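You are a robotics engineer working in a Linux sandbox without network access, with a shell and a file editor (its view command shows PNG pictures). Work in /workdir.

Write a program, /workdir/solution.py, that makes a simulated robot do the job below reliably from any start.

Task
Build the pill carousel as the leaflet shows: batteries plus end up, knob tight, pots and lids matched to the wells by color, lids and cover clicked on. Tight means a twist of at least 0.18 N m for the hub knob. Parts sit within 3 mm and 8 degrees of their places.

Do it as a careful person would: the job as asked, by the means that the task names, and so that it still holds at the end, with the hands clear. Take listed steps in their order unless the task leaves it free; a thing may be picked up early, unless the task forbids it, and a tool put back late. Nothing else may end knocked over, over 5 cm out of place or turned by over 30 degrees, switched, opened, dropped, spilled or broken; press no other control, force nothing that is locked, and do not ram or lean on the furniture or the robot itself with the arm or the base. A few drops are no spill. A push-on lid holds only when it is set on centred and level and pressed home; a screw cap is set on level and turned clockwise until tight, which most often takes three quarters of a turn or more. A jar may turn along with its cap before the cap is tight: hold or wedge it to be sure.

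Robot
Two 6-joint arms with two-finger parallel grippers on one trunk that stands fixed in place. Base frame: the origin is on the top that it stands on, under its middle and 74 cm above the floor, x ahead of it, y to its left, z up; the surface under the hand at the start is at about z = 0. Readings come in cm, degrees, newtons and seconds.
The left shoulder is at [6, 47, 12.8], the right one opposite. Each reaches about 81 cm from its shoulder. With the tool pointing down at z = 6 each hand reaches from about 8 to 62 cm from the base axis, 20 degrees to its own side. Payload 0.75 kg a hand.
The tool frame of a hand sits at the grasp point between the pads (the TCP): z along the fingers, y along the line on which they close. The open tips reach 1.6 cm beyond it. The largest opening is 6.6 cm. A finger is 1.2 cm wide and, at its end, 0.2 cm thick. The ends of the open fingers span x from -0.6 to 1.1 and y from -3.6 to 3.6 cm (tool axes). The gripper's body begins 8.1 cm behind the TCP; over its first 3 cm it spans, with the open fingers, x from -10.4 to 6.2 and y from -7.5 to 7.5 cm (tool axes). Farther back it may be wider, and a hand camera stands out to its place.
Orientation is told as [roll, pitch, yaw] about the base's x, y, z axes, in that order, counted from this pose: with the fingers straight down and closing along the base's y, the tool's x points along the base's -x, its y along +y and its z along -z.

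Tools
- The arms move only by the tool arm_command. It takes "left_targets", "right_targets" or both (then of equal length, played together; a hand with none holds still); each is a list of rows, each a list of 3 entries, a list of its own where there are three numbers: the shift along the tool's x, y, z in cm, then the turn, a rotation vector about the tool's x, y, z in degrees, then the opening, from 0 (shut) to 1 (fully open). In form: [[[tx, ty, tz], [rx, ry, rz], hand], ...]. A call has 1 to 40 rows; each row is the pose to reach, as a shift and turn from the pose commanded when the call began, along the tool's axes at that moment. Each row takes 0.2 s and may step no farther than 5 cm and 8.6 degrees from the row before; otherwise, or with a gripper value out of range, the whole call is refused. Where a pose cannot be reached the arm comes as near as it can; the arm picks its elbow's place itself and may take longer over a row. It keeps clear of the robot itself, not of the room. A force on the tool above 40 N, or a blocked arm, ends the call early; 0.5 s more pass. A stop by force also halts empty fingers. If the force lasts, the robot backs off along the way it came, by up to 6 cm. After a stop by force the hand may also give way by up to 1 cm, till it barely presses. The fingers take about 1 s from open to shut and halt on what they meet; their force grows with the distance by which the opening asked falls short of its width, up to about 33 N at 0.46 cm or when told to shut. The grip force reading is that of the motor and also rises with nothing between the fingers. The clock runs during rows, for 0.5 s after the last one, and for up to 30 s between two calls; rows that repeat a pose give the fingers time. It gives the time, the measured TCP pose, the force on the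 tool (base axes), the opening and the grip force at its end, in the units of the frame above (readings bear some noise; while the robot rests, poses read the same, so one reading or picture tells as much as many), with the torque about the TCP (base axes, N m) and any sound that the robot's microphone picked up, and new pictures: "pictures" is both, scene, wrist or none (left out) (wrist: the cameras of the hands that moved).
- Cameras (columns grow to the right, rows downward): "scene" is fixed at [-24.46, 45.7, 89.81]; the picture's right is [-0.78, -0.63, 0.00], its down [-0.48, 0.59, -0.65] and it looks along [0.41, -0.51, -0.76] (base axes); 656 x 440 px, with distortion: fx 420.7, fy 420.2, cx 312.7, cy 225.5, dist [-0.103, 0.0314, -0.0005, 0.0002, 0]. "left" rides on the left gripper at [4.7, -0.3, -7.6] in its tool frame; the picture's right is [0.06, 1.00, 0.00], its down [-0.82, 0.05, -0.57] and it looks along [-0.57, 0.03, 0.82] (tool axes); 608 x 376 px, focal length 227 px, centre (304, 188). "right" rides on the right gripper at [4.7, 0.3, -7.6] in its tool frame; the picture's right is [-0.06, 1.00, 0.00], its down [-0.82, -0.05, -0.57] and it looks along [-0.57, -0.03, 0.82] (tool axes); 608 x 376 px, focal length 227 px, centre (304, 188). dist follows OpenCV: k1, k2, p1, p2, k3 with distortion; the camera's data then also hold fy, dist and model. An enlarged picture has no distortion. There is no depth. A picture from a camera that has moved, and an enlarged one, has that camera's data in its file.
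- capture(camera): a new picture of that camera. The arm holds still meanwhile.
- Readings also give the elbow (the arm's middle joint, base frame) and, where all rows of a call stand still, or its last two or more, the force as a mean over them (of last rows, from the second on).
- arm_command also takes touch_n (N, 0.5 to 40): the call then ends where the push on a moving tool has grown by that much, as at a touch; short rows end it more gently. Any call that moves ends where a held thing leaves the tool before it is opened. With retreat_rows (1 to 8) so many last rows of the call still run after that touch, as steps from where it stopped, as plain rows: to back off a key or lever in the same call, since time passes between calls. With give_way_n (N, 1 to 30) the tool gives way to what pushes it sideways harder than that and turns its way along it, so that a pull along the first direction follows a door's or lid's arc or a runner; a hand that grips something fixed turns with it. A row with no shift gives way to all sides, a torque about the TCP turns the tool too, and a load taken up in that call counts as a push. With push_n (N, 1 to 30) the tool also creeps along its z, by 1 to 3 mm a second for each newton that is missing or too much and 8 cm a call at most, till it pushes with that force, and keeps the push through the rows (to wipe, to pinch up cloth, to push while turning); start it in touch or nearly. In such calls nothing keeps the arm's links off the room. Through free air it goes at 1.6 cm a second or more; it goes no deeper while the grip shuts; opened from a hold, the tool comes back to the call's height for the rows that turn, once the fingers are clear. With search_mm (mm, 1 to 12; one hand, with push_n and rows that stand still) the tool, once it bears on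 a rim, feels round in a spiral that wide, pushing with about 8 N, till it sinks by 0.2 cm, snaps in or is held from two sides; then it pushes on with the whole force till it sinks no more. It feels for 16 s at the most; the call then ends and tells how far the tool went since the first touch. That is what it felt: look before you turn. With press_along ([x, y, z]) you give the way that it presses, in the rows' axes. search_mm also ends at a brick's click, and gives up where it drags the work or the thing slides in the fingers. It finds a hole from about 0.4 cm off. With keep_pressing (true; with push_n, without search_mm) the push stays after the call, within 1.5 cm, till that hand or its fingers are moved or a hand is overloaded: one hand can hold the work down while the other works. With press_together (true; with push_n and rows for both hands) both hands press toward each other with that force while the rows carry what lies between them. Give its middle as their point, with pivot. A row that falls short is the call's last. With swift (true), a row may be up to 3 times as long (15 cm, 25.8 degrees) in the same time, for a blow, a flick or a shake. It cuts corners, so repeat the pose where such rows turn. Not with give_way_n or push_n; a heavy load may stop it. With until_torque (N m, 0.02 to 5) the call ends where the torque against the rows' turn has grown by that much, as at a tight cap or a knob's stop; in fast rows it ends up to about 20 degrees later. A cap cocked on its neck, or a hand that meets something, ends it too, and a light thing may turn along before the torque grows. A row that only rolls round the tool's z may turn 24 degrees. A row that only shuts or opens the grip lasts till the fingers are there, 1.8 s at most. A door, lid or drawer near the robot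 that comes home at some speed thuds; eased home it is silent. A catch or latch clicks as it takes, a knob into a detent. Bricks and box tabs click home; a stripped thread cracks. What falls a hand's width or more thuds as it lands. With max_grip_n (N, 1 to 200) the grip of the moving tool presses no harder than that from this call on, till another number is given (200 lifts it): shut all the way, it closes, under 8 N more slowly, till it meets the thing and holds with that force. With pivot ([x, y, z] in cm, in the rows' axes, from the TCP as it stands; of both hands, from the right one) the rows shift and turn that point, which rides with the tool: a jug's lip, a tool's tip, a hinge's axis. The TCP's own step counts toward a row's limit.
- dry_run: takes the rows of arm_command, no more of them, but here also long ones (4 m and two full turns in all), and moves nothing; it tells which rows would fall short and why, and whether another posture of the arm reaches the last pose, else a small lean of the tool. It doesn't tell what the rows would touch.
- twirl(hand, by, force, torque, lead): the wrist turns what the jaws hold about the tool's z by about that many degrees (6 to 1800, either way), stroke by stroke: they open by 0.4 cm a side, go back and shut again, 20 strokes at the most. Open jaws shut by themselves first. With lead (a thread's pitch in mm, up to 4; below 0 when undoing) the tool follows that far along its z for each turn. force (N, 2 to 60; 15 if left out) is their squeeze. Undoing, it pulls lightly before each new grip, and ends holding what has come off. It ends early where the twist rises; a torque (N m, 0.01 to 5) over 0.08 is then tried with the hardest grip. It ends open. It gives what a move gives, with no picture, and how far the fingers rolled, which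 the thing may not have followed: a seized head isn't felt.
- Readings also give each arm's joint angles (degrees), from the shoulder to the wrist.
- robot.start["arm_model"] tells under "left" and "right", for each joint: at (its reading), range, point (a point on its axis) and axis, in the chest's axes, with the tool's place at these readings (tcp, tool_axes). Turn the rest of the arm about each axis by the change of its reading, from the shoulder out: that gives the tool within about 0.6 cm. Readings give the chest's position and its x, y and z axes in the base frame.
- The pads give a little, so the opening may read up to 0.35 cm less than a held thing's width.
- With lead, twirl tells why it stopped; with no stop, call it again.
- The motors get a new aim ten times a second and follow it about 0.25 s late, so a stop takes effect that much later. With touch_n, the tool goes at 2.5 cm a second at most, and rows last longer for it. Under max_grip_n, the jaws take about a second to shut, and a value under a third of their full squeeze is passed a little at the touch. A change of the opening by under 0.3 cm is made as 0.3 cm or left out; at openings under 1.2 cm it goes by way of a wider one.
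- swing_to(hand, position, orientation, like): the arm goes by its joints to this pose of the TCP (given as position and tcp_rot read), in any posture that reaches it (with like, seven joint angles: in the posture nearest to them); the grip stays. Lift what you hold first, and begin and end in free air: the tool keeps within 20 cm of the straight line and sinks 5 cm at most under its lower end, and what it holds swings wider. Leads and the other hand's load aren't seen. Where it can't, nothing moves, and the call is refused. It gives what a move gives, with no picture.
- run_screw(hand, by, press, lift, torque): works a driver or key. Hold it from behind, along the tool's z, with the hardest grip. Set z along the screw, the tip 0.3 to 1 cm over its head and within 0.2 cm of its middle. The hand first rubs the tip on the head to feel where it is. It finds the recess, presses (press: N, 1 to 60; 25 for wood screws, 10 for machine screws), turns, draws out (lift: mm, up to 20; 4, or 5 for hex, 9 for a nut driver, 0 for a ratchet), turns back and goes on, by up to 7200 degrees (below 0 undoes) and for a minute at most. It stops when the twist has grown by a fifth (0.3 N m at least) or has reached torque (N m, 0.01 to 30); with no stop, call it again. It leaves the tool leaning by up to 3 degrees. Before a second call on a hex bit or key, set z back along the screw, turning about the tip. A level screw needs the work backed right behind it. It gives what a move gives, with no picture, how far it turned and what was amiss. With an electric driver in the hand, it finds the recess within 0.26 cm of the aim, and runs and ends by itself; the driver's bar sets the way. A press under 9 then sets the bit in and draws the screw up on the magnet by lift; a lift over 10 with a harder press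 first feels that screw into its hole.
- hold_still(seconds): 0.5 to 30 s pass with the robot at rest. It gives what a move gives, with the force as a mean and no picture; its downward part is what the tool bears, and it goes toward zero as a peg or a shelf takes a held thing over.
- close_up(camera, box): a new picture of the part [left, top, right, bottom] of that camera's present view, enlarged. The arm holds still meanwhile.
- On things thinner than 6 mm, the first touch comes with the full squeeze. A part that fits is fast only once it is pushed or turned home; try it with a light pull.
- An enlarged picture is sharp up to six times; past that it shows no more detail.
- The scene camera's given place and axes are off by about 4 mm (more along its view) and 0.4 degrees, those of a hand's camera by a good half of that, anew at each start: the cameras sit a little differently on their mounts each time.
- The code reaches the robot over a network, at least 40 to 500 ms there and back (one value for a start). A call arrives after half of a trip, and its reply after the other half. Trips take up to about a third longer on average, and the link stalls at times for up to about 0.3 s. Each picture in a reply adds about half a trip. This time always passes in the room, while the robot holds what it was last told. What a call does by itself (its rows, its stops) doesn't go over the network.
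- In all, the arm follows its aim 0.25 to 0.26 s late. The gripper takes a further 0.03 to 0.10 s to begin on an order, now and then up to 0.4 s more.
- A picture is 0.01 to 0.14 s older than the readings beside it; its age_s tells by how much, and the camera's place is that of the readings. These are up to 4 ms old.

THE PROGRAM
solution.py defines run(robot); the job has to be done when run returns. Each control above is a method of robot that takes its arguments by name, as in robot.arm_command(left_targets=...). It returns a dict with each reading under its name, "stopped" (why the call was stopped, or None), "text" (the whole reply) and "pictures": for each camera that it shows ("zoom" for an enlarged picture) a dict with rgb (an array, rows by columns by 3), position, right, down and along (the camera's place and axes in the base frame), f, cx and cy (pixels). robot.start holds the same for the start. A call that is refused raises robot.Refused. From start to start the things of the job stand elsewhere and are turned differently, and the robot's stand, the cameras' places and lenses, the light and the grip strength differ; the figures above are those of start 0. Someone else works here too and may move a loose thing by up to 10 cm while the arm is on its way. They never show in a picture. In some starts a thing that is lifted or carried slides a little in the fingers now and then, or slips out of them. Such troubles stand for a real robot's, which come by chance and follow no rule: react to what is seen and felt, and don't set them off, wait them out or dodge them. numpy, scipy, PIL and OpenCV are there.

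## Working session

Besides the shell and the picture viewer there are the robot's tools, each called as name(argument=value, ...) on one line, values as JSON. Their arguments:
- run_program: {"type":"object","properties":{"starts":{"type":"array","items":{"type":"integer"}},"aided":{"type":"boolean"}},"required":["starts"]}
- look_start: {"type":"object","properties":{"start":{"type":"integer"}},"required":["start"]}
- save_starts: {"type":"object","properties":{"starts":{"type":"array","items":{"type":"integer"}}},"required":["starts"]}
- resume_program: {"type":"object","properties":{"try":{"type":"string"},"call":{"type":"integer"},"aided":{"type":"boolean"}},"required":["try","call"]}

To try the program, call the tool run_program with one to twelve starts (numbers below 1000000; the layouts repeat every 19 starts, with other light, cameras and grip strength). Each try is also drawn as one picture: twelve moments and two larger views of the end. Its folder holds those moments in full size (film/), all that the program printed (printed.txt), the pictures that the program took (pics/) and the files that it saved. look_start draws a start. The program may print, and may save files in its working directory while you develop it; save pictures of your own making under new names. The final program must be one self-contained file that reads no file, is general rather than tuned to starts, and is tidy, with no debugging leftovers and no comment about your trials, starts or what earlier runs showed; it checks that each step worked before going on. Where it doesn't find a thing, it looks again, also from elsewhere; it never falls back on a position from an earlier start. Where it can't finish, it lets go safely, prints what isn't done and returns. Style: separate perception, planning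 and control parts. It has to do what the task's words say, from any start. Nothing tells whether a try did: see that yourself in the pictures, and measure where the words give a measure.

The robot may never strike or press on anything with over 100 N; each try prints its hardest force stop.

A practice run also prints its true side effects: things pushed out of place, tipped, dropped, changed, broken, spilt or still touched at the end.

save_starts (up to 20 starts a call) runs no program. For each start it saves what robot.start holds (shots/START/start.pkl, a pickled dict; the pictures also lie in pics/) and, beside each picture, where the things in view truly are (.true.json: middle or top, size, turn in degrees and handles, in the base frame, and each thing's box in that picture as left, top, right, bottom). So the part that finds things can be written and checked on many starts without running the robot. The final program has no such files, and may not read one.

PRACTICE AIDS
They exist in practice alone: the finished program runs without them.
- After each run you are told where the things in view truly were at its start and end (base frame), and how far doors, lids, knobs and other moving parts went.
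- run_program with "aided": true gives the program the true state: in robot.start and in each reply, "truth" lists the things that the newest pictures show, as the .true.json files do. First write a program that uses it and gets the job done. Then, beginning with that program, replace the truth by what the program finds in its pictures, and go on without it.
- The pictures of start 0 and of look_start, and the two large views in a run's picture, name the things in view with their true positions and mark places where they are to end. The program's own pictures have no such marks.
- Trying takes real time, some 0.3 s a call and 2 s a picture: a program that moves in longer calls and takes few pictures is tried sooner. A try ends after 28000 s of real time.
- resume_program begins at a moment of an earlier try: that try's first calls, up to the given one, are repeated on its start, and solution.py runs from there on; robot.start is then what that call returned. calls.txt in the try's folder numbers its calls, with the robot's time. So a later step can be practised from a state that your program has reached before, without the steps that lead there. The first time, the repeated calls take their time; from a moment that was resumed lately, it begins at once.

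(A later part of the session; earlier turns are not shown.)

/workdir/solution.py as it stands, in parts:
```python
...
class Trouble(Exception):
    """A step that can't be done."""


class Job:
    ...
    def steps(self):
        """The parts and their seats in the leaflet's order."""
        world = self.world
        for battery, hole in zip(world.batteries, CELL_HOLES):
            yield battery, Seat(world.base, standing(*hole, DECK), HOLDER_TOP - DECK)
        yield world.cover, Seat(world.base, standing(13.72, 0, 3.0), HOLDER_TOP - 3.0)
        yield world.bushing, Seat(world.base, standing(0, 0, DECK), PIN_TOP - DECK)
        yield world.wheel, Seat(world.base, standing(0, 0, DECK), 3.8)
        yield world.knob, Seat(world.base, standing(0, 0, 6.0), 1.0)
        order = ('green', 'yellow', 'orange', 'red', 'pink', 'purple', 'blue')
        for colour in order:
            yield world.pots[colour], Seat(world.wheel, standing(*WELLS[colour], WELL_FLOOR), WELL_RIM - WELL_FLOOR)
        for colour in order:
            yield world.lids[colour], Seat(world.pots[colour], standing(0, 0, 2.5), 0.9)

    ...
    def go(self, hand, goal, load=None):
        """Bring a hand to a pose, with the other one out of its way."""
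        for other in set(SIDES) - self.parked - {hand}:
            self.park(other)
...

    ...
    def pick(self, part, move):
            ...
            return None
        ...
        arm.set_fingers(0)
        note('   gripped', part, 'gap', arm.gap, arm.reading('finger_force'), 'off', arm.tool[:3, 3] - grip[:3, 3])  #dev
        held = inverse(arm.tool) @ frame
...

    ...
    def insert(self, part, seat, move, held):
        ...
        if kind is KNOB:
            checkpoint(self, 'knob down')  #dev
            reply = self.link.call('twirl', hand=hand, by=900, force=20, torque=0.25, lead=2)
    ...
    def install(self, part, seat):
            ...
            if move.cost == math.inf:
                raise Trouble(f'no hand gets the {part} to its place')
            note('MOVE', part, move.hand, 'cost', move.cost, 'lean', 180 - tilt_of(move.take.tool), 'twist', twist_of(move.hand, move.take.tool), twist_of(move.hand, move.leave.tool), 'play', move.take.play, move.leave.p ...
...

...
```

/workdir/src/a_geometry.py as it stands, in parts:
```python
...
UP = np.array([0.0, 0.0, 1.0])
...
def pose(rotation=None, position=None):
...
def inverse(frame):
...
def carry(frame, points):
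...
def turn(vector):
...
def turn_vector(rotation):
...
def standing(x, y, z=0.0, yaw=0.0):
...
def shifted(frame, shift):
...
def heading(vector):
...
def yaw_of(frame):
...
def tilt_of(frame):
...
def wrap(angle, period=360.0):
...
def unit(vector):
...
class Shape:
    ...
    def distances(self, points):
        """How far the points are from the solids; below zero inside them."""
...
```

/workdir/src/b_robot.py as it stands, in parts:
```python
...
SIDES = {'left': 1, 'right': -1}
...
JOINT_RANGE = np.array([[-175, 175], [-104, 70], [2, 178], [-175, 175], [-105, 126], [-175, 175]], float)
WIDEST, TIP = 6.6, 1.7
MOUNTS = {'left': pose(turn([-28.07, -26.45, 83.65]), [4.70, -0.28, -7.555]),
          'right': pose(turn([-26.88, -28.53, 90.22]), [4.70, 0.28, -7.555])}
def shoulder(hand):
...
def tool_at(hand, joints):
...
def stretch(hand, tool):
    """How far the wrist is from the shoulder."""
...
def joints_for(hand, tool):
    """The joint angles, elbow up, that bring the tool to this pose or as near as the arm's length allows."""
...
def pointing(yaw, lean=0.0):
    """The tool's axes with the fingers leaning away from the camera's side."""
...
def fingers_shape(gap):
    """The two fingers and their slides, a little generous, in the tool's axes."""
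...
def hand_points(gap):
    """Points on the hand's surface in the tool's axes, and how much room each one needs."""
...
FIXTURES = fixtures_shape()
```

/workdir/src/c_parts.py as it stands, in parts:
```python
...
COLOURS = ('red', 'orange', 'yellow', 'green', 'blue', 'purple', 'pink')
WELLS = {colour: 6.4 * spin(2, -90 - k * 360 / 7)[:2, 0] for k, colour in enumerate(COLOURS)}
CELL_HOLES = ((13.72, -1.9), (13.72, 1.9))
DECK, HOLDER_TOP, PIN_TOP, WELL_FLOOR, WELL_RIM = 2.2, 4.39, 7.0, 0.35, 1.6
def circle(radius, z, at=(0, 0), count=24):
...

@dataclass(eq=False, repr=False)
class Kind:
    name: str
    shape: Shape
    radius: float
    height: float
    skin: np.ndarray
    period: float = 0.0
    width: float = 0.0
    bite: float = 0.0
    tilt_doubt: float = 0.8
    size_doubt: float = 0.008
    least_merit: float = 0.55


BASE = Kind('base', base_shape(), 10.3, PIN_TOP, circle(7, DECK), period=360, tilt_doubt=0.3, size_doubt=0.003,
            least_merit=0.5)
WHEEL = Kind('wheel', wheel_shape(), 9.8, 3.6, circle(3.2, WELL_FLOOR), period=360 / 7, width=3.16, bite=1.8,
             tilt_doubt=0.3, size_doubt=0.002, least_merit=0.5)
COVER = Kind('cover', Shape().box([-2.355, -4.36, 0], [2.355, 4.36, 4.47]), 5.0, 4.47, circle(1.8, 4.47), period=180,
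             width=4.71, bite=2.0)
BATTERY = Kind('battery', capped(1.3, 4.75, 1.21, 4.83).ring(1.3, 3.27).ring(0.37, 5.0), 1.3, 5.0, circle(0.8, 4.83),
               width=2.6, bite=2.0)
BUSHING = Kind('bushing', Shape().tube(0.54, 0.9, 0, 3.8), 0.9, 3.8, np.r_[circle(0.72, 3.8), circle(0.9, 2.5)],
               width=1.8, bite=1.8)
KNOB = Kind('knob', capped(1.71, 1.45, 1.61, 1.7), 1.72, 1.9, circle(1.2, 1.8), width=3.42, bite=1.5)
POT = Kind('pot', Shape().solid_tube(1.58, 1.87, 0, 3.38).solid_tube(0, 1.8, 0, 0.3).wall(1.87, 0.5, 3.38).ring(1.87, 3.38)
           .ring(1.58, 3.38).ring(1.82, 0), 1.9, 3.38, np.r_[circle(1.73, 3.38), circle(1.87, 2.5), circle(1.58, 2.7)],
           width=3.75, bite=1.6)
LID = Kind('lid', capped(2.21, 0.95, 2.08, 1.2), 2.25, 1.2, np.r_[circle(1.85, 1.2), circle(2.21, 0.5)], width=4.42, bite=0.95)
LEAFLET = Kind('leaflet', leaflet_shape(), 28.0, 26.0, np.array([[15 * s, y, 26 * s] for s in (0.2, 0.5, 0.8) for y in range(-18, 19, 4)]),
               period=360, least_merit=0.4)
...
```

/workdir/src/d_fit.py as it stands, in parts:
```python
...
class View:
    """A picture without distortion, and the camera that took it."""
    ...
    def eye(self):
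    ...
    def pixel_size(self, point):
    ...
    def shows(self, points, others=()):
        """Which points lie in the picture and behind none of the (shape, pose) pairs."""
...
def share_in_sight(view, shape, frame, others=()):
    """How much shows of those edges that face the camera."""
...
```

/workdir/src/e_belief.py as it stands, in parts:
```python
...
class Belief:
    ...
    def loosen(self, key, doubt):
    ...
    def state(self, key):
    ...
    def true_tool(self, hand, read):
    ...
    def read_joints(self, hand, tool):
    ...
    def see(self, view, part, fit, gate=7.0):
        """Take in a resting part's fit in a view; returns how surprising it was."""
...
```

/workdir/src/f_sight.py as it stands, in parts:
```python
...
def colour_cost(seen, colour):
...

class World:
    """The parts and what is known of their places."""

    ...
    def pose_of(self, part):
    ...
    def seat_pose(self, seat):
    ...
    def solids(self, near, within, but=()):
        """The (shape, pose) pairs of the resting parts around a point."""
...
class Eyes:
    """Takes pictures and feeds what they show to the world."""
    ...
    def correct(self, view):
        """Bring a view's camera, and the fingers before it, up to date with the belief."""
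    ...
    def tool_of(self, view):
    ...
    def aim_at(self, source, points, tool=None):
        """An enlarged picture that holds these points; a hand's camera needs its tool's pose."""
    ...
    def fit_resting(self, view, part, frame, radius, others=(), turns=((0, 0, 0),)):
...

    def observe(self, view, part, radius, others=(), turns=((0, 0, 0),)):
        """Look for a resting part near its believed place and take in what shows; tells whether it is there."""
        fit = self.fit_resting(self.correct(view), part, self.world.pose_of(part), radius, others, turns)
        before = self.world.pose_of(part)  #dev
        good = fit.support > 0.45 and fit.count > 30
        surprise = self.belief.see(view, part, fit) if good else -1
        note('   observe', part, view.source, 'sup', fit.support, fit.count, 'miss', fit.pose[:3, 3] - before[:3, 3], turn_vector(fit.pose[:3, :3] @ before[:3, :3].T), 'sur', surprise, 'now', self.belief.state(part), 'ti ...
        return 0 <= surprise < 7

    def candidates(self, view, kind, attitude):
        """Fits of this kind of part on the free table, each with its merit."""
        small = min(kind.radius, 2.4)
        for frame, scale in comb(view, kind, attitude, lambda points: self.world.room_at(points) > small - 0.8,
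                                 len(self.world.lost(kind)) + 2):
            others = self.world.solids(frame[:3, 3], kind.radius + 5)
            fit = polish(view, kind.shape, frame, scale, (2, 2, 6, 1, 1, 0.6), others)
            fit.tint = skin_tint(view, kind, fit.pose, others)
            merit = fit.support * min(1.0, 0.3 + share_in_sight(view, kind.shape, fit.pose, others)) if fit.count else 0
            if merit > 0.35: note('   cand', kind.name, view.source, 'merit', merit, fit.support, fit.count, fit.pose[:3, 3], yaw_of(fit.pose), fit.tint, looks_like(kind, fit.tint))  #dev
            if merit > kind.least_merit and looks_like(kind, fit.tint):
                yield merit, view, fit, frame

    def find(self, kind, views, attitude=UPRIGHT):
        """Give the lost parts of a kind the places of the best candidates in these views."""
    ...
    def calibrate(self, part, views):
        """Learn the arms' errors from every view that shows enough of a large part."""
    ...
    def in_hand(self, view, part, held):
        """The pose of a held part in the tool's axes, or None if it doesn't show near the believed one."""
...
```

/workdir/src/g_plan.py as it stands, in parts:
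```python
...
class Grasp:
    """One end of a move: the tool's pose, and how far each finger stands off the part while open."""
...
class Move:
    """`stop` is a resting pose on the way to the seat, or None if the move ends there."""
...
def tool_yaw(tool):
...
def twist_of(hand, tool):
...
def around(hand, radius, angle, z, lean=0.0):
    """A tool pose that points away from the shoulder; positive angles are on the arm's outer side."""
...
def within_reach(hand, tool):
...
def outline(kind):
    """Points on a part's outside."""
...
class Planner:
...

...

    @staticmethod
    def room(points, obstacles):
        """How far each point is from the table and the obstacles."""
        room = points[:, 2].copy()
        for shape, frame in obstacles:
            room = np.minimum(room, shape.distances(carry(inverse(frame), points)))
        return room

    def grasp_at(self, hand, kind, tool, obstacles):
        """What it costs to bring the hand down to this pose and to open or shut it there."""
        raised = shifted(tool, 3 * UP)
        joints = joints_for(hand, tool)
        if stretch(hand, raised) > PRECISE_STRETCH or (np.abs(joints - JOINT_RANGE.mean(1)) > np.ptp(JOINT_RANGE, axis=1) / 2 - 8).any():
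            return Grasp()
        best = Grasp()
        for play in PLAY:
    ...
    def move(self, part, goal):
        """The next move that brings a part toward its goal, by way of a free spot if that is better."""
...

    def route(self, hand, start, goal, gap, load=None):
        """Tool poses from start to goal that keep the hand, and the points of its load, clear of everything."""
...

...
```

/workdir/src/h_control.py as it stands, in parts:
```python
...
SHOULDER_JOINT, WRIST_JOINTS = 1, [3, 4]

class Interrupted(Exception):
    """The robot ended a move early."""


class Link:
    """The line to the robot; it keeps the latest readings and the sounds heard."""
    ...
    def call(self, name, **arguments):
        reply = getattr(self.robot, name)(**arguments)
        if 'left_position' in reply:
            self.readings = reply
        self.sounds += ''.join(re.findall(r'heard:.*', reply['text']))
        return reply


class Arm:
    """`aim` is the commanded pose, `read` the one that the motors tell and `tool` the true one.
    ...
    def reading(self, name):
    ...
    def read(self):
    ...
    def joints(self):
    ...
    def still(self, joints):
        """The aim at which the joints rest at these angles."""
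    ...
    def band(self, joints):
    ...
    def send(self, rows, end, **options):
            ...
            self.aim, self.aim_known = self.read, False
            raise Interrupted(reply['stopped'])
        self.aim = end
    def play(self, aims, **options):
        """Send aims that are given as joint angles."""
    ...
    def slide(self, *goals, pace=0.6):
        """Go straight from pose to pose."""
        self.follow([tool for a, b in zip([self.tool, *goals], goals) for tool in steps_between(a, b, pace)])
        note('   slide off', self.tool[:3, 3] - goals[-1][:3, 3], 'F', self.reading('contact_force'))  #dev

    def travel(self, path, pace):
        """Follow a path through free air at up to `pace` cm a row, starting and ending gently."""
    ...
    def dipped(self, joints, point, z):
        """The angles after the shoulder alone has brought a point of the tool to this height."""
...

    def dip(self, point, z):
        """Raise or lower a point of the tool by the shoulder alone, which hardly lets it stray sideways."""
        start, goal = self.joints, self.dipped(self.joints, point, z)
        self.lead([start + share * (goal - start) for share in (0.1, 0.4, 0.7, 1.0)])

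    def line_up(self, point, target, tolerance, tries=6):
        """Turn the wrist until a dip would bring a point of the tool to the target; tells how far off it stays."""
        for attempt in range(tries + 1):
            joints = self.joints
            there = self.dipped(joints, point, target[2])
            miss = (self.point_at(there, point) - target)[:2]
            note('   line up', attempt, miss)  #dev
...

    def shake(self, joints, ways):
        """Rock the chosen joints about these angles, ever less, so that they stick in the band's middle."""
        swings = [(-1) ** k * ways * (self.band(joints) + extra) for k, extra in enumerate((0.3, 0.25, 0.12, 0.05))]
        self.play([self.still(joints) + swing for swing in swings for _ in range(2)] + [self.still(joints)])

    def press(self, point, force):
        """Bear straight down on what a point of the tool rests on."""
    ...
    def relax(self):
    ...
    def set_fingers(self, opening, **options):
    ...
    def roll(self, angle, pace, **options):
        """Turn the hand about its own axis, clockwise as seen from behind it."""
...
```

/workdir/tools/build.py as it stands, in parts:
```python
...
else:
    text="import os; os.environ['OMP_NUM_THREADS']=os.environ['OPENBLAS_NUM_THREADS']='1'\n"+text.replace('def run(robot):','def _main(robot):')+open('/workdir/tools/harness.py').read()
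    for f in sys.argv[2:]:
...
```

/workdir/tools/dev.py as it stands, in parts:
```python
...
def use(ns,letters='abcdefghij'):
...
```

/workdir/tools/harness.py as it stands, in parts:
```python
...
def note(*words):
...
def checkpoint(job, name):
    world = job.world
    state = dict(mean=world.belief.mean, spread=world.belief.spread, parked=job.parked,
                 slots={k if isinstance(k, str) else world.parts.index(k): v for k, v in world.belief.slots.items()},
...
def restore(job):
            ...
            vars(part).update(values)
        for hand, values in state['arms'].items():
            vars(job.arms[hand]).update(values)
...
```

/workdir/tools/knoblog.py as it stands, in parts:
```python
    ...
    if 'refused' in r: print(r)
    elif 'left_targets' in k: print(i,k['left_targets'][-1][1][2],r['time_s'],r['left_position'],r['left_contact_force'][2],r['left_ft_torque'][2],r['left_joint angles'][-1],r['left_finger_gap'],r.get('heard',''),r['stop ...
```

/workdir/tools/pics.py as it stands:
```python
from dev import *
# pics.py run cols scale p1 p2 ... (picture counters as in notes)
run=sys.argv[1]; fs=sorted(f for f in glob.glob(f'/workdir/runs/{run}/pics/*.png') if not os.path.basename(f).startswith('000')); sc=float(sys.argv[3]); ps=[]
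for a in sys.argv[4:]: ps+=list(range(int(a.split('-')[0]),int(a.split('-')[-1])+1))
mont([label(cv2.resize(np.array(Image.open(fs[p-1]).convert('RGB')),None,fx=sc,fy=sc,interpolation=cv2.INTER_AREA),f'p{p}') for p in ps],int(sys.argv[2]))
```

```bash
cd /workdir && python - <<'E'
p='/workdir/src/h_control.py'; s=open(p).read()
a=s.index('    def dip(self'); b=s.index('    def line_up')
s=s[:a]+'''    def dip(self, point, z):
        """Raise or lower a point of the tool by the shoulder alone, which hardly lets it stray sideways."""
        start, goal = self.joints, self.dipped(self.joints, point, z)
        lead = np.sign(goal - start) * self.band(goal)
        aims = np.tile(joints_for(self.hand, self.aim), (7, 1))
        moving = [self.still(start + share * (goal - start)) + lead for share in (0, 0.35, 0.7, 1, 1, 1)]
        aims[:, SHOULDER_JOINT] = np.array([*moving, self.still(goal)])[:, SHOULDER_JOINT]
        self.play(aims)
        note('   dip', 'moved', self.joints - goal)  #dev

'''+s[b:]
a=s.index('    def shake(self'); b=s.index('    def press')
s=s[:a]+'''    def shake(self, joints, ways):
        """Rock the chosen joints about these angles, ever less, so that they stick in the band's middle."""
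        middle = np.where(ways, self.still(joints), joints_for(self.hand, self.aim))
        self.play([middle + ways * swing for swing in (0.9, -0.9, 0.8, -0.7, 0.6, -0.5, 0.4, -0.3, 0)])

'''+s[b:]
s=s.replace('''        reply = getattr(self.robot, name)(**arguments)
''','''        try:
            reply = getattr(self.robot, name)(**arguments)
        except self.robot.Refused as refusal:
            raise Mishap(f'refused: {refusal}') from refusal
''').replace('''class Interrupted(Exception):
    """The robot ended a move early."""''','''class Mishap(Exception):
    """Something went otherwise than planned; the step can be tried again."""''').replace('raise Interrupted(','raise Mishap(')
open(p,'w').write(s)

p='/workdir/src/c_parts.py'; s=open(p).read()
a=s.index('@dataclass\nclass Seat')
s=s[:a]+'''@dataclass
class Seat:
    """Where a part belongs on its carrier.

    The part passes over everything at the height `clear` above it and has to be in line within `tolerance` at `mouth`.
    """
    carrier: Part
    offset: np.ndarray
    clear: float
    mouth: float
    tolerance: float
'''
open(p,'w').write(s)

p='/workdir/src/f_sight.py'; s=open(p).read()
a=s.index('    def observe('); b=s.index('    def candidates')
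s=s[:a]+'''    def observe(self, view, part, radius, others=(), turns=((0, 0, 0),)):
        """Look for a resting part near its believed place and take in what shows; returns the fit if it is there."""
        fit = self.fit_resting(self.correct(view), part, self.world.pose_of(part), radius, others, turns)
        before = self.world.pose_of(part)  #dev
        likely = fit.support > 0.42 and fit.count > 30 and agrees(part, fit.tint)
        surprise = self.belief.see(view, part, fit) if likely else math.inf
        note('   observe', part, view.source, 'sup', fit.support, fit.count, 'miss', fit.pose[:3, 3] - before[:3, 3], turn_vector(fit.pose[:3, :3] @ before[:3, :3].T), 'sur', surprise, 'now', self.belief.state(part), 'tint', fit.tint)  #dev
        return fit if surprise < 7 else None

    def missing(self, view, parts):
        """Those of the resting parts that ought to show plainly in a view and don't."""
        for part in parts:
            frame = self.world.pose_of(part)
            others = self.world.solids(frame[:3, 3], part.kind.radius + 5, [part])
            if part.kind.radius > 15 * view.pixel_size(frame[:3, 3]) and share_in_sight(view, part.kind.shape, frame, others) > 0.8:
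                fit = self.fit_resting(view, part, frame, 1.0)
                note('   audit', part, fit.support, fit.count, fit.tint)  #dev
                if fit.support < 0.35:
                    yield part

'''+s[b:]
s=s.replace('''class World:''','''def agrees(part, seen):
    """Whether a tint speaks for no other colour than the part's."""
    return not part.colour or colour_cost(seen, part.colour) < min(colour_cost(seen, colour) for colour in COLOURS) + 1


class World:''')
open(p,'w').write(s)
E
cat > src/i_job.py <<'E'


# ======================================================================================
# The job: getting about and finding things.
# ======================================================================================

VIEWPOINTS = ((34, -66, 0), (46, -68, 8), (44, -38, 8), (46, -5, 8), (34, 12, 0), (34, -28, 0), (18, -65, 0), (18, 15, 0))
WIDE = [104, 0, 504, 247]


class Trouble(Exception):
    """A step that can't be done."""


class Scout:
    """Moves the hands about and keeps the world up to date."""

    def __init__(self, robot):
        self.link, self.world = Link(robot), World()
        self.eyes, self.planner = Eyes(self.link, self.world), Planner(self.world)
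        self.arms = {hand: Arm(self.link, self.world.belief, hand) for hand in SIDES}
        self.parked = set()

    def go(self, hand, goal, load=None):
        """Bring a hand to a pose, with the other one out of its way."""
        for other in set(SIDES) - self.parked - {hand}:
            self.park(other)
        self.parked.discard(hand)
        self.drive(hand, goal, load)

    def drive(self, hand, goal, load=None):
        arm = self.arms[hand]
        gap = arm.gap if load is not None else max(arm.gap, arm.opening)
        arm.travel(self.planner.route(hand, arm.tool, within_reach(hand, goal), gap, load), 4.2 if load is None else 3.2)

    def park(self, hand):
        self.drive(hand, around(hand, 27, -12, 20))
        self.parked.add(hand)

    def view_from(self, hand, tool):
        self.go(hand, tool)
        if self.arms[hand].opening < WIDEST:
            self.arms[hand].set_fingers(WIDEST)
        return self.eyes.take(hand, WIDE)

    def look(self, hand, *balls):
        """An enlarged picture of these (middle, radius) pairs."""
        points = [middle + radius * way for middle, radius in balls for way in np.r_[np.eye(3), -np.eye(3)]]
        return self.eyes.aim_at(hand, np.array(points), self.arms[hand].tool)

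    def survey(self):
        world, eyes = self.world, self.eyes
        far_side = np.array(list(itertools.product((42, 70), (-35, 45), (0, 26))), float)
        scenes, views = [], {}
        for hand, arm in self.arms.items():
            self.drive(hand, pose(arm.tool[:3, :3], [*arm.tool[:2, 3], max(arm.tool[2, 3], 24)]))
        for hand in SIDES:
            scenes.append(eyes.aim_at('scene', far_side))
            views[hand] = [self.view_from(hand, around(hand, radius, angle, 24, lean)) for radius, angle, lean in VIEWPOINTS]
        left, right = views['left'], views['right']
        eyes.find(LEAFLET, scenes)
        eyes.find(BASE, [view for pair in zip(left, right) for view in pair])
        eyes.calibrate(world.base, left + right)
        eyes.find(WHEEL, left[::-1] + right)
        eyes.calibrate(world.wheel, left + right)
        for kind in (POT, LID):
            eyes.find(kind, right[::-1] + left)
        for kind in (COVER, KNOB, BATTERY, BUSHING):
            eyes.find(kind, left[::-1] + right)
        note('LOST', [str(part) for part in world.lost()])  #dev

    def search(self, part):
        """Look for a lost part from nearby, beginning where it was last or where its like are."""
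        world = self.world
        known = [other for other in world.parts if other.attitude is not None and other.kind is not LEAFLET]
        hints = [other for other in known if other is part] or [other for other in known if other.kind is part.kind] or known
        middle = np.mean([world.pose_of(other)[:2, 3] for other in hints], axis=0) if hints else np.array([30.0, 0.0])
        note('SEARCH', part, middle)  #dev
        for hand, tool in self.planner.viewpoints(middle):
            view = self.view_from(hand, tool)
            for attitude in part.kind.attitudes:
                self.eyes.find(part.kind, [view], attitude)
                if part.state != 'lost':
                    return
        raise Trouble(f'the {part} is nowhere to be seen')


# ======================================================================================
# The job: taking parts and putting them in their places.
# ======================================================================================

POT_ORDER = ('green', 'yellow', 'orange', 'red', 'pink', 'purple', 'blue')
CLICK_FORCES = (12, 17, 22, 27, 31)
TWIST_WANTED, TWIST_ENOUGH = 0.44, 0.36


def ball(kind, frame, margin):
    return carry(frame, [0, 0, kind.height / 2]), math.hypot(kind.radius, kind.height / 2) + margin


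class Builder(Scout):
    """`move` is the move under way and `held` the pose of its part in the tool's axes."""

    def __init__(self, robot):
        super().__init__(robot)
        self.move = self.held = None

    @property
    def arm(self):
        return self.arms[self.move.hand]

    @property
    def foot(self):
        """The middle of the held part's underside, in the tool's axes."""
        return self.held[:3, 3]

    def steps(self):
        """The parts and their seats in the leaflet's order."""
        world = self.world
        for battery, hole in zip(world.batteries, CELL_HOLES):
            yield battery, Seat(world.base, standing(*hole, DECK), 2.2, HOLDER_TOP - DECK, 0.04)
        yield world.cover, Seat(world.base, standing(13.72, 0, 3.2), 4.1, HOLDER_TOP - 3.2, 0.06)
        yield world.bushing, Seat(world.base, standing(0, 0, DECK), 4.8, PIN_TOP - DECK, 0.06)
        yield world.wheel, Seat(world.base, standing(0, 0, 2.4), 4.6, 3.6, 0.05)
        yield world.knob, Seat(world.base, standing(0, 0, 6.05), 1.0, 0.95, 0.05)
        for colour in POT_ORDER:
            yield world.pots[colour], Seat(world.wheel, standing(*WELLS[colour], WELL_FLOOR), 3.5, WELL_RIM - WELL_FLOOR, 0.07)
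        for colour in POT_ORDER:
            yield world.lids[colour], Seat(world.pots[colour], standing(0, 0, 2.5), 1.3, 0.9, 0.05)

    # ---------------------------------------------------------------- taking

    def pick(self, part):
        kind, world, arm, take = part.kind, self.world, self.arm, self.move.take
        planned = world.pose_of(part)
        arm.opening = min(kind.width + 2 * take.play, WIDEST)
        self.go(arm.hand, shifted(take.tool, (kind.bite + (9 if kind is WHEEL else 4.5)) * UP))
        view = self.eyes.take(arm.hand, WIDE)
        world.belief.loosen(part, [0.6, 0.6, 4])
        gone = [] if self.eyes.observe(view, part, 1.5) else [part]
        gone += self.eyes.missing(self.eyes.correct(view), [other for other in world.parts if other.state == 'loose' and other is not part])
        for other in gone:
            other.state = 'lost'
        if gone:
            raise Mishap(f'the {gone[0]} is not where it was')
        frame = world.pose_of(part)
        spun = wrap(yaw_of(frame) - yaw_of(planned)) if kind.period else 0
        grip = pose(turn([0, 0, spun]) @ take.tool[:3, :3], take.tool[:3, 3] + frame[:3, 3] - planned[:3, 3])
        tips = np.array([0, 0, TIP])
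        arm.slide(shifted(grip, (kind.bite + 2) * UP), shifted(grip, (kind.bite + 0.5) * UP), pace=1.0)
        arm.line_up(tips, carry(grip, tips) + (kind.bite + 0.5) * UP, 0.08 if kind is KNOB else take.play / 3.5, 3)
        arm.slide(grip)
        if abs(arm.tool[2, 3] - grip[2, 3]) > 0.17:
            arm.dip(tips, carry(grip, tips)[2])
        arm.set_fingers(0, max_grip_n=200)
        note('   gripped', part, 'gap', arm.gap, arm.reading('finger_force'), 'off', arm.tool[:3, 3] - grip[:3, 3])  #dev
        if not self.holds(part):
            raise Mishap(f'the fingers missed the {part}')
        self.held = inverse(arm.tool) @ frame
        self.held[1, 3] -= carry(self.held, [0, 0, kind.height - kind.bite / 2])[1]
        part.state = 'held'

    def holds(self, part):
        return self.arm.opening == 0 and -0.55 < self.arm.gap - part.kind.width < 0.2

    def tool_for(self, part, goal, height=0.0):
        """The tool's pose that has the held part so far above its goal, turned as planned as far as the part allows."""
        spare = wrap(tool_yaw(self.move.leave.tool) - tool_yaw(goal @ inverse(self.held)))
        spare = 0 if part.kind is WHEEL else spare - wrap(spare, part.kind.period) if part.kind.period else spare
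        return goal @ standing(0, 0, height, spare) @ inverse(self.held)

    def bring(self, part, tool):
        self.go(self.move.hand, tool, carry(self.held, outline(part.kind)))

    def check_load(self, part, goal, references=()):
        """Measure the held part and what it goes on in one picture; returns the references that showed."""
        arm, eyes = self.arm, self.eyes
        if not self.holds(part):
            raise Mishap(f'the {part} has left the fingers')
        view = self.look(arm.hand, ball(part.kind, arm.tool @ self.held, 0.3), (goal[:3, 3], part.kind.radius + 2.5))
        held = eyes.in_hand(view, part, self.held)
        if held is None:
            raise Mishap(f'the {part} does not show between the fingers')
        self.held, seen = held, []
        for reference in references:
            self.world.belief.loosen(reference, [0.06, 0.06, 0.4])
            if eyes.observe(view, reference, 0.7, [(part.kind.shape, eyes.tool_of(eyes.correct(view)) @ held)]):
                seen.append(reference)
        return seen

    # ---------------------------------------------------------------- leaving

    def let_go(self, part, level):
        """Open the fingers on a part that rests at this height and lift them clear of it."""
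        arm, kind = self.arm, part.kind
        arm.relax()
        tool, frame = arm.tool, arm.tool @ self.held
        arm.set_fingers(min(kind.width + 2 * min(self.move.leave.play, 0.6), WIDEST))
        self.world.belief.place(part, standing(*frame[:2, 3], level, yaw_of(frame)), 0.2)
        part.state = 'loose'
        top = shifted(tool, (kind.bite + (9 if kind is WHEEL else 3.5)) * UP)
        arm.slide(shifted(tool, (kind.bite + 0.5) * UP), within_reach(arm.hand, top), pace=0.8)

    def set_down(self, part):
        arm, spot = self.arm, self.move.stop
        self.bring(part, self.tool_for(part, spot, 2.0))
        self.check_load(part, spot)
        arm.slide(self.tool_for(part, spot, 0.8), self.tool_for(part, spot, -0.15), pace=0.4)
        if carry(arm.tool, self.foot)[2] > 0.45:
            raise Mishap(f'something lies under the {part}')
        self.let_go(part, 0.0)

    def enter(self, part, seat, references):
        """Bring the held part into the mouth of its seat."""
        arm, world = self.arm, self.world
        for attempt in range(5):
            hover = arm.dipped(world.belief.read_joints(arm.hand, self.tool_for(part, world.seat_pose(seat), seat.mouth)),
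                               self.foot, world.seat_pose(seat)[2, 3] + seat.mouth + 0.3)
            hover = world.belief.true_tool(arm.hand, tool_at(arm.hand, hover))
            if not attempt:
                arm.slide(shifted(hover, (seat.clear + 0.5 - seat.mouth) * UP), hover)
            else:
                arm.slide(hover)
            self.check_load(part, world.seat_pose(seat), references)
            mouth = world.seat_pose(seat)[:3, 3] + seat.mouth * UP
            if not 0.12 < carry(arm.tool, self.foot)[2] - mouth[2] < 0.6:
                arm.dip(self.foot, mouth[2] + 0.3)
            if arm.line_up(self.foot, mouth, seat.tolerance) < 3 * seat.tolerance:
                arm.dip(self.foot, mouth[2] - 0.55)
                note('   ENTRY', part, attempt, carry(arm.tool, self.foot) - mouth, 'F', arm.reading('contact_force'), 'stretch', stretch(arm.hand, arm.tool))  #dev
                if carry(arm.tool, self.foot)[2] < mouth[2] - 0.2 or (attempt and part.kind is LID):
                    return
                arm.dip(self.foot, mouth[2] + 0.5)
            self.check_load(part, world.seat_pose(seat), references)
        raise Mishap(f'the {part} does not go in')

    def click(self, part):
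        self.link.sounds = ''
        for force in CLICK_FORCES:
            self.arm.press(self.foot, force)
            if re.search('snap|click', self.link.sounds):
                return
        note('   NO CLICK')  #dev

    def tighten(self, part, seat):
        """Screw the knob down stroke by stroke with a light grip, then nip it up with a firm one."""
        arm, side = self.arm, SIDES[self.move.hand]
        arm.press(self.foot, 2)
        for stroke in range(12):
            try:
                arm.roll(side * arm.joints[5] + 150, 18, until_torque=0.1, max_grip_n=20)
                note('   stroke', stroke, 'z', carry(arm.tool, self.foot), arm.reading('ft_torque'), arm.gap)  #dev
            except Mishap:
                if self.nip_up():
                    return
            level = carry(arm.tool, self.foot)[2]
            arm.relax()
            arm.set_fingers(part.kind.width + 1.2)
            arm.roll(side * arm.joints[5] - 155, 23.5)
            tool = arm.tool
            arm.slide(shifted(tool, [*self.world.seat_pose(seat)[:2, 3], level] - carry(tool, [0, 0, self.foot[2]])))
            arm.set_fingers(0, max_grip_n=20)
            if not self.holds(part):
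                raise Mishap('the knob has come off its pin')
        raise Trouble('the knob does not get tight')

    def nip_up(self):
        """Turn on by degrees; tells whether the twist, with the wrist's own friction in it, has got high enough."""
        arm, peak = self.arm, 0.0
        arm.roll(1.0, 1.0, max_grip_n=200)
        for _ in range(9):
            arm.roll(1.0, 1.0)
            peak = max(peak, arm.reading('ft_torque')[2])
            note('   nip', arm.reading('ft_torque'), arm.joints[5] - joints_for(arm.hand, arm.aim)[5], arm.gap, self.link.sounds)  #dev
            if peak > TWIST_WANTED:
                break
        return peak > TWIST_ENOUGH

    def insert(self, part, seat):
        kind, world, arm = part.kind, self.world, self.arm
        references = {LID: [world.wheel, seat.carrier], KNOB: [world.wheel]}.get(kind, [seat.carrier])
        above = self.tool_for(part, world.seat_pose(seat), seat.clear + 1.6)
        aside = {COVER: 6 * above[:3, 1] * np.sign(above[:3, 1] @ (shoulder(arm.hand) - above[:3, 3])), WHEEL: 15 * above[:3, 0]}
        self.bring(part, shifted(above, aside.get(kind, 0) * np.array([1, 1, 0])))
        if len(self.check_load(part, world.seat_pose(seat), references)) < len(references):
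            note('   REFERENCE MISSING')  #dev
        if kind in aside:
            self.bring(part, self.tool_for(part, world.seat_pose(seat), seat.clear + 1.2))
        self.enter(part, seat, references)
        if kind is KNOB:
            checkpoint(self, 'knob down')  #dev
            self.tighten(part, seat)
        else:
            home = self.tool_for(part, world.seat_pose(seat), 0.15 if kind in (COVER, LID) else -0.2)
            if home[2, 3] < arm.tool[2, 3] - 0.2:
                arm.slide(home, pace=0.45)
            if kind in (COVER, LID):
                self.click(part)
                arm.relax()
            self.check_load(part, world.seat_pose(seat), references)
            note('   SEATED', part, (inverse(world.seat_pose(seat)) @ arm.tool @ self.held)[:3, 3], tilt_of(arm.tool @ self.held))  #dev
            if carry(arm.tool, self.foot)[2] > world.seat_pose(seat)[2, 3] + 0.5:
                raise Mishap(f'the {part} does not go home')
        self.let_go(part, world.seat_pose(seat)[2, 3])
        part.state = 'fitted'
        view = self.look(arm.hand, ball(kind, world.pose_of(part), 3))
        for seen in (*references, part):
            self.eyes.observe(view, seen, 0.6)
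        note('   FITTED', part, (inverse(world.seat_pose(seat)) @ world.pose_of(part))[:3, 3], yaw_of(inverse(world.seat_pose(seat)) @ world.pose_of(part)))  #dev

    # ---------------------------------------------------------------- the whole

    def back_off(self, part):
        """After a mishap, rise a little; a part that has left the fingers counts as lost."""
        arm = self.arm
        if arm.opening == 0 and not self.holds(part):
            if part.state == 'held':
                self.world.belief.place(part, standing(*carry(arm.tool, self.foot)[:2]))
            part.state = 'lost'
            arm.set_fingers(min(part.kind.width + 1.2, WIDEST))
        arm.slide(within_reach(arm.hand, shifted(arm.tool, 3 * UP)))

    def install(self, part, seat):
        for _ in range(8):
            try:
                for lost in self.world.lost():
                    if lost.kind is not LEAFLET:
                        self.search(lost)
                if part.state == 'loose':
                    self.move = move = self.planner.move(part, self.world.seat_pose(seat))
                    if move.cost == math.inf:
                        raise Trouble(f'no hand gets the {part} to its place')
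                    note('MOVE', part, move.hand, 'cost', move.cost, 'lean', 180 - tilt_of(move.take.tool), 'twist', twist_of(move.hand, move.take.tool), twist_of(move.hand, move.leave.tool), 'play', move.take.play, move.leave.play, 'stop', None if move.stop is None else move.stop[:2, 3])  #dev
                    self.pick(part)
                if self.move.stop is None:
                    return self.insert(part, seat)
                self.set_down(part)
            except Mishap as mishap:
                note('MISHAP', mishap)  #dev
                if self.move:
                    self.back_off(part)
        raise Trouble(f'the {part} could not be fitted')

    def build(self):
        if self.world.lost(BASE):  #dev
            self.survey()
        for part, seat in self.steps():
            if part.state != 'fitted':
                checkpoint(self, str(part))  #dev
                self.install(part, seat)
        for hand in SIDES:
            self.park(hand)


def run(robot):
    job = Builder(robot)
    restore(job)  #dev
    job.build()
E
python - <<'E'
p='/workdir/src/g_plan.py'; s=open(p).read()
s=s.replace('''    def route(self''','''    @staticmethod
    def viewpoints(middle):
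        """Hands and their poses for looking at a place from two sides, and then at the table around it, the nearest first."""
        grid = sorted((np.array(place, float) for place in itertools.product((10, 26, 42, 58), range(-63, 64, 18))),
                      key=lambda place: np.linalg.norm(place - middle))
        for place, twist in [(middle, 0), (middle, 70), (middle, -70)] + [(place, 0) for place in grid]:
            hand = 'left' if place[1] > 0 else 'right'
            away = place - shoulder(hand)[:2]
            if np.linalg.norm(away) > 8:
                yaw, reach = heading(away) + twist, np.linalg.norm(away)
                axes = pointing(yaw, np.clip(1.5 * (reach - 50), 0, 18) * (twist == 0))
                spot = shoulder(hand)[:2] + unit(away) * np.clip(reach - 4 * (twist == 0), 17, 48)
                yield hand, pose(axes, [*spot, 17])

    def route(self''')
open(p,'w').write(s)
p='/workdir/src/c_parts.py'; s=open(p).read()
s=s.replace('''    least_merit: float = 0.55
''','''    least_merit: float = 0.55
    attitudes: tuple = (np.eye(4),)
''')
open(p,'w').write(s)
p='/workdir/tools/harness.py'; s=open(p).read()
s=s.replace("parked=job.parked,","parked=job.parked, move=job.move and dict(vars(job.move), take=vars(job.move.take), leave=vars(job.move.leave)), held=job.held,")
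s=s.replace("        for hand, values in state['arms'].items():","""        job.held, m = state['held'], state['move']
        job.move = m and Move(**dict(m, take=Grasp(**m['take']), leave=Grasp(**m['leave'])))
        for hand, values in state['arms'].items():""")
open(p,'w').write(s)
E
cat tools/d3.py; grep "cand pot\|found.*pot" runs/008_start14/notes.txt | cut -c1-170
```

```text
from dev import *
use(globals(),'abcdef')
from types import SimpleNamespace as NS
run=sys.argv[1]; out=open(f'/workdir/view/{run}.txt','w')
def note(*w): print(*[f'{x:.2f}' if isinstance(x,float) else x for x in w],file=out,flush=True)
G['note']=note
V=getviews('/workdir/runs/'+run); W=World(); E=Eyes(NS(robot=NS(start={'pictures':{}})),W)
wr=[v for v in V if v.source!='scene']
def T(name,f):
    t=time.time(); f(); note('TIME',name,time.time()-t)
T('leaf',lambda:E.find(LEAFLET,[v for v in V if v.source=='scene']))
T('base',lambda:E.find(BASE,wr[5:7]+wr[13:15]+wr[:5]+wr[7:13])); T('cal',lambda:E.calibrate(W.base,wr))
T('wheel',lambda:E.find(WHEEL,wr)); T('cal',lambda:E.calibrate(W.wheel,wr))
for k in (POT,LID): T(k.name,lambda:E.find(k,wr[::-1]))
for k in (COVER,BATTERY,KNOB,BUSHING): T(k.name,lambda:E.find(k,wr))
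print(run,'lost',[str(p) for p in W.lost()],W.belief.state('left')[:6],W.belief.state('right')[:6])
ims=[]
for v in V:
    E.correct(v); its=[(p.kind.shape,W.pose_of(p)) for p in W.parts if p.state!='lost']; im=draw(v,its,.7,r=9)
    for p in W.parts:
        if p.state!='lost' and v.source!='scene' and v.inside(v.project(W.pose_of(p)[:3,3])): u=v.project(W.pose_of(p)[:3,3])*.7; im=label(im,str(p),u[1]-18,u[0]-30)
    ims.append(im[:266,:430])
mont(ims,4,f'/workdir/view/{run}.png')
[38 p18 75s]    cand pot right merit 0.91 0.91 88 [ 23.37 -38.09  -0.24] 0.00 [22.98  0.83  0.58] True
[38 p18 75s]    cand pot right merit 0.93 0.93 77 [ 25.9  -31.3   -0.22] 0.00 [38.31  0.88  0.4 ] True
[38 p18 75s]    cand pot right merit 0.48 0.48 78 [ 31.63 -33.68   0.58] 0.03 [115.95   0.32   0.45] True
[38 p18 75s]    cand pot right merit 0.92 0.92 61 [ 28.11 -20.65  -0.14] -0.00 [223.03   0.64   0.3 ] True
[38 p18 75s]    cand pot right merit 0.92 0.92 58 [ 21.24 -12.77  -0.16] 0.00 [338.86   0.43   0.4 ] True
[38 p18 75s]    cand pot right merit 0.92 0.92 68 [ 15.   -20.69  -0.16] 0.00 [273.     0.52   0.45] True
[38 p18 75s]    cand pot right merit 0.92 0.92 73 [ 26.14 -31.36  -0.28] -0.00 [39.31  0.87  0.39] True
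[38 p18 76s]    cand pot right merit 0.63 0.81 26 [10.15 -4.79 -0.06] 0.00 [4.34 0.72 0.45] True
[38 p18 76s]    cand pot right merit 0.89 0.89 86 [ 23.53 -38.22  -0.2 ] -0.00 [24.26  0.84  0.44] True
[38 p18 76s]    cand pot right merit 0.45 0.45 50 [ 34.96 -15.64   0.32] 0.00 [44.89  0.6   0.44] True
[38 p18 76s]    cand pot right merit 0.49 0.49 73 [ 31.21 -32.3    0.61] -0.00 [106.55   0.28   0.4 ] True
[38 p18 76s]    cand pot right merit 0.89 0.89 86 [ 28.12 -20.63  -0.05] -0.00 [218.79   0.7    0.55] True
[38 p18 76s]    cand pot right merit 0.50 0.50 66 [ 48.64 -30.31   0.69] -0.00 [280.71   0.29   0.57] True
[38 p18 76s]    cand pot right merit 0.49 0.49 64 [ 44.92 -20.42   0.67] -0.01 [230.43   0.32   0.57] True
[38 p18 76s]    cand pot right merit 0.48 0.48 80 [ 40.78 -36.81   1.26] -0.00 [1.62 0.7  0.62] True
[38 p18 76s]    cand pot right merit 0.45 0.45 58 [ 52.34 -22.46   0.4 ] 0.00 [20.69  0.56  0.61] True
[38 p18 76s]    cand pot right merit 0.51 0.51 73 [ 40.85 -27.06   0.97] 0.00 [337.14   0.31   0.8 ] True
[38 p18 76s]    cand pot right merit 0.43 0.43 72 [ 33.03 -32.19   1.51] -0.00 [128.07   0.53   0.44] True
[38 p18 77s]    cand pot right merit 0.46 0.46 88 [ 41.08 -38.91   1.05] 0.01 [1.42 0.64 0.65] True
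[38 p18 77s]    cand pot right merit 0.37 0.37 55 [ 49.01 -32.1    0.09] -0.01 [264.31   0.6    0.38] True
[38 p18 77s]    cand pot right merit 0.40 0.40 82 [ 53.45 -23.66   0.88] 0.02 [24.04  0.74  0.82] True
[38 p18 77s]    cand pot right merit 0.46 0.46 95 [ 49.93 -31.45   1.26] -0.01 [274.57   0.48   0.62] True
[38 p18 78s]    cand pot right merit 0.49 0.49 82 [ 45.18 -19.46   1.22] 0.01 [222.31   0.45   0.68] True
[38 p18 78s]    cand pot right merit 0.46 0.46 72 [ 52.71 -21.6    0.58] -0.00 [20.99  0.58  0.69] True
[38 p18 78s]    cand pot right merit 0.50 0.50 91 [ 36.96 -14.95   1.52] 0.01 [47.23  0.77  0.78] True
[38 p18 78s]    cand pot right merit 0.41 0.41 90 [ 48.76 -29.11   1.29] 0.00 [274.11   0.5    0.57] True
[38 p18 78s]    cand pot right merit 0.39 0.41 63 [ 41.52 -25.88   0.52] -0.00 [338.18   0.35   0.8 ] True
[38 p18 79s]    cand pot right merit 0.36 0.36 45 [23.52 33.22 -0.12] 0.00 [27.43  0.43  0.32] True
[38 p18 79s]    cand pot right merit 0.41 0.41 49 [35.93 23.62  0.08] 0.00 [347.65   0.33   0.4 ] True
[38 p18 79s]    cand pot right merit 0.41 0.42 67 [ 35.73 -13.25   0.77] 0.01 [46.02  0.66  0.75] True
[38 p18 79s]    cand pot right merit 0.93 0.93 77 [ 21.27 -12.78  -0.03] 0.00 [335.48   0.43   0.43] True
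[38 p18 79s]    cand pot right merit 0.90 0.90 81 [ 28.17 -20.57  -0.04] -0.01 [223.64   0.72   0.3 ] True
[38 p18 79s]    cand pot right merit 0.93 0.93 68 [ 15.06 -20.61   0.06] -0.00 [273.64   0.57   0.45] True
[38 p18 79s]    cand pot right merit 0.44 0.44 71 [ 43.64 -19.19   0.71] -0.01 [223.56   0.42   0.63] True
[38 p18 80s]    cand pot right merit 0.75 0.85 40 [10.17 -4.68 -0.05] -0.00 [2.5  0.77 0.49] True
[38 p18 80s]    cand pot right merit 0.36 0.37 53 [ 39.87 -25.66  -0.03] 0.00 [356.33   0.41   0.47] True
[38 p18 80s]    cand pot right merit 0.38 0.52 32 [ 35.47 -14.6   -0.04] -0.00 [41.03  0.73  0.31] True
[38 p18 81s]    cand pot left merit 0.82 0.82 52 [ 21.2  -12.26   0.12] 0.00 [352.38   0.45   0.55] True
[38 p18 82s]    cand pot left merit 0.71 0.71 52 [ 28.1  -20.35   0.06] 0.00 [222.73   0.57   0.45] True
[38 p18 82s]    cand pot left merit 0.81 0.81 82 [10.12 -4.33 -0.  ] 0.01 [3.36 0.78 0.58] True
[38 p18 82s]    cand pot left merit 0.79 0.79 47 [ 26.04 -31.04   0.09] -0.00 [42.2   0.87  0.53] True
[38 p18 82s]    cand pot left merit 0.79 0.84 38 [ 21.22 -12.46   0.06] 0.00 [354.24   0.46   0.54] True
[38 p18 82s]    cand pot left merit 0.42 0.42 58 [ 35.59 -11.4    0.75] 0.01 [47.62  0.78  0.86] True
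[38 p18 83s]    cand pot left merit 0.41 0.41 47 [ 40.2  -23.14   0.42] -0.00 [344.88   0.37   0.67] True
[38 p18 83s]    cand pot left merit 0.45 0.45 47 [ 32.26 -28.45   0.3 ] -0.01 [130.68   0.48   0.49] True
[38 p18 85s]    cand pot left merit 0.38 0.38 80 [22.92 35.95  0.25] -0.01 [28.18  0.41  0.64] True
[38 p18 86s] found purple pot [ 15.06 -20.63  -0.01] sup 0.93 [273.64   0.57   0.45]
[38 p18 86s] found yellow pot [ 25.86 -31.39   0.  ] sup 0.93 [38.31  0.88  0.4 ]
[38 p18 86s] found pink pot [ 21.27 -12.77   0.  ] sup 0.93 [335.48   0.43   0.43]
[38 p18 86s] found blue pot [ 28.06 -20.69  -0.  ] sup 0.92 [223.03   0.64   0.3 ]
[38 p18 86s] found orange pot [ 23.36 -38.14  -0.  ] sup 0.91 [22.98  0.83  0.58]
[38 p18 86s] found red pot [10.12 -4.34 -0.01] sup 0.81 [3.36 0.78 0.58]
```

```bash
cd /workdir/tools && python pics.py 008_start14 3 0.9 11-13 16-18 && cd .. && python tools/build.py dev
```

```text
1813 lines
```

View /workdir/view/a.png

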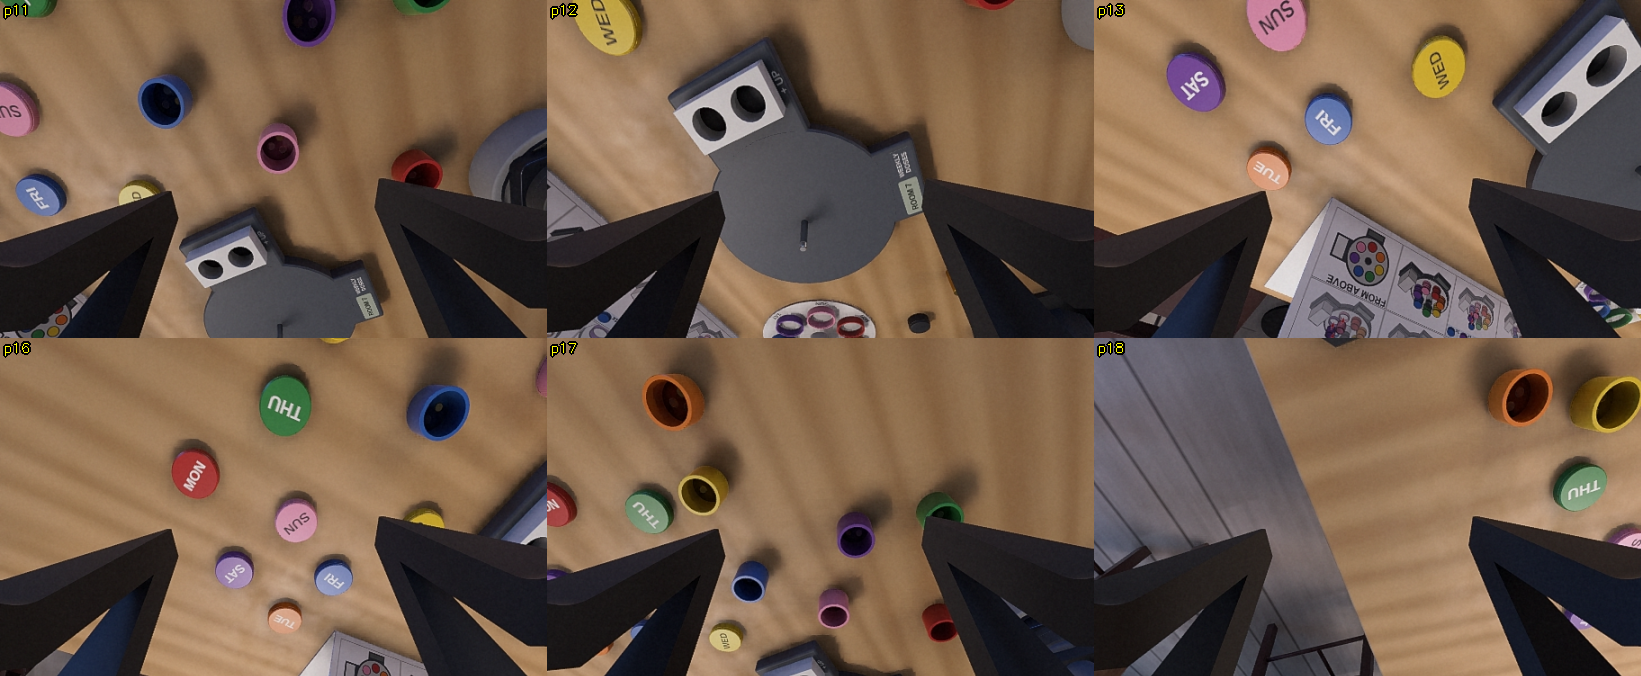

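```bash
cd /workdir/tools && cat > cover.py <<'E'
from dev import *
use(globals(),'abcdefg')
from types import SimpleNamespace as NS
grid=np.array([(x,y,0.) for x in np.arange(3,63,2.) for y in np.arange(-62,63,2.)]); grid=grid[FIXTURES.distances(grid+.2*UP)>1.2]
grid=grid[np.minimum(*[np.linalg.norm(grid[:,:2]-shoulder(h)[:2],axis=1) for h in SIDES])<60]
grid=grid[~((grid[:,0]>53)&(np.abs(grid[:,1]-12)<15))]
ring=np.r_[circle(2.2,0,count=6),circle(2.2,3.4,count=6)]
def seen(hand,vp):
    r,a,l,z=vp; T=around(hand,r,a,z,l)
    if stretch(hand,T)>59.5: return np.zeros(len(grid),bool)
    C=T@MOUNTS[hand]; s=608/400
    v=View(dict(rgb=np.zeros((376,608,3),np.uint8),f=227*s,cx=200*s,cy=188*s,right=C[:3,0],down=C[:3,1],along=C[:3,2],position=C[:3,3]))
    v.blockers=[(fingers_shape(6.6),T),(FIXTURES,np.eye(4))]
    ok=v.shows((grid[:,None]+ring).reshape(-1,3)).reshape(len(grid),-1).mean(1)>.9
    d=grid-v.eye
    return ok&(np.linalg.norm(d,axis=1)<46)&(np.linalg.norm(d[:,:2],axis=1)<1.05*v.eye[2])
def both(vp): return seen('left',vp).astype(int)+seen('right',vp)
def score(n): return (n>=1).mean()*3+(n>=2).mean()
old=[(r,a,l,24) for r,a,l in ((34, -66, 0), (46, -68, 8), (44, -38, 8), (46, -5, 8), (34, 12, 0), (34, -28, 0), (18, -65, 0), (18, 15, 0))]
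n=sum(both(v) for v in old); print('old',(n>=1).mean(),(n>=2).mean())
C=[(r,a,l,z) for r in (14,20,26,32,38,44,48) for a in range(-90,45,10) for l in (-10,0,10) for z in (25,)]
def clear(vp):
    for h in SIDES:
        T=around(h,vp[0],vp[1],vp[3],vp[2]); p,_=hand_points(6.6); P=carry(T,p); q=joints_for(h,T)
        if FIXTURES.distances(P).min()<4 or (np.abs(q-JOINT_RANGE.mean(1))>np.ptp(JOINT_RANGE,axis=1)/2-5).any(): return False
    return True
S={c:both(c) for c in C if clear(c)}; print(len(S))
for N in (7,8,9):
    ch=[]
    for k in range(N): ch.append(max(S,key=lambda c:score(sum(S[x] for x in ch)+S[c])))
    for it in range(4):
        for k in range(N): rest=sum(S[x] for i,x in enumerate(ch) if i!=k); ch[k]=max(S,key=lambda c:score(rest+S[c]))
    n=sum(S[x] for x in ch); print(N,sorted(ch),(n>=1).mean(),(n>=2).mean(),[tuple(map(int,g[:2])) for g in grid[n==0] if g[1]<0][::3])
E
time python cover.py
```

```text
old 0.9009840098400984 0.5467404674046741
268
7 [(14, -60, 0, 25), (14, 10, 0, 25), (20, -80, 0, 25), (26, -60, 0, 25), (32, -10, 0, 25), (38, -10, 10, 25), (48, -50, 0, 25)] 0.9348093480934809 0.6328413284132841 [(3, -62), (3, -36), (5, -60), (7, -2), (9, -58), (11, -60), (13, -38), (17, -50), (27, -62), (31, -62), (53, -28), (55, -26), (57, -56), (57, -26), (59, -60), (59, -54), (61, -62), (61, -56), (61, -24)]
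8 [(14, -80, 0, 25), (14, 10, -10, 25), (20, 10, 0, 25), (26, -80, 0, 25), (32, -50, 0, 25), (32, -10, 0, 25), (38, -40, 10, 25), (44, -10, 10, 25)] 0.968019680196802 0.7183271832718328 [(3, -62), (3, -36), (5, -60), (7, -2), (13, -56), (15, -40), (53, -62), (57, -62), (59, -22)]
9 [(14, -80, 0, 25), (14, 0, 0, 25), (14, 40, -10, 25), (20, -80, 0, 25), (26, 10, 0, 25), (32, -30, 0, 25), (32, -10, 10, 25), (44, -10, 10, 25), (48, -60, 0, 25)] 0.9772447724477245 0.8351783517835178 [(3, -58), (7, -2), (13, -56), (15, -40), (21, -22), (39, -62), (61, -24)]
real	0m35.773s
user	0m20.153s
sys	0m2.890s
```

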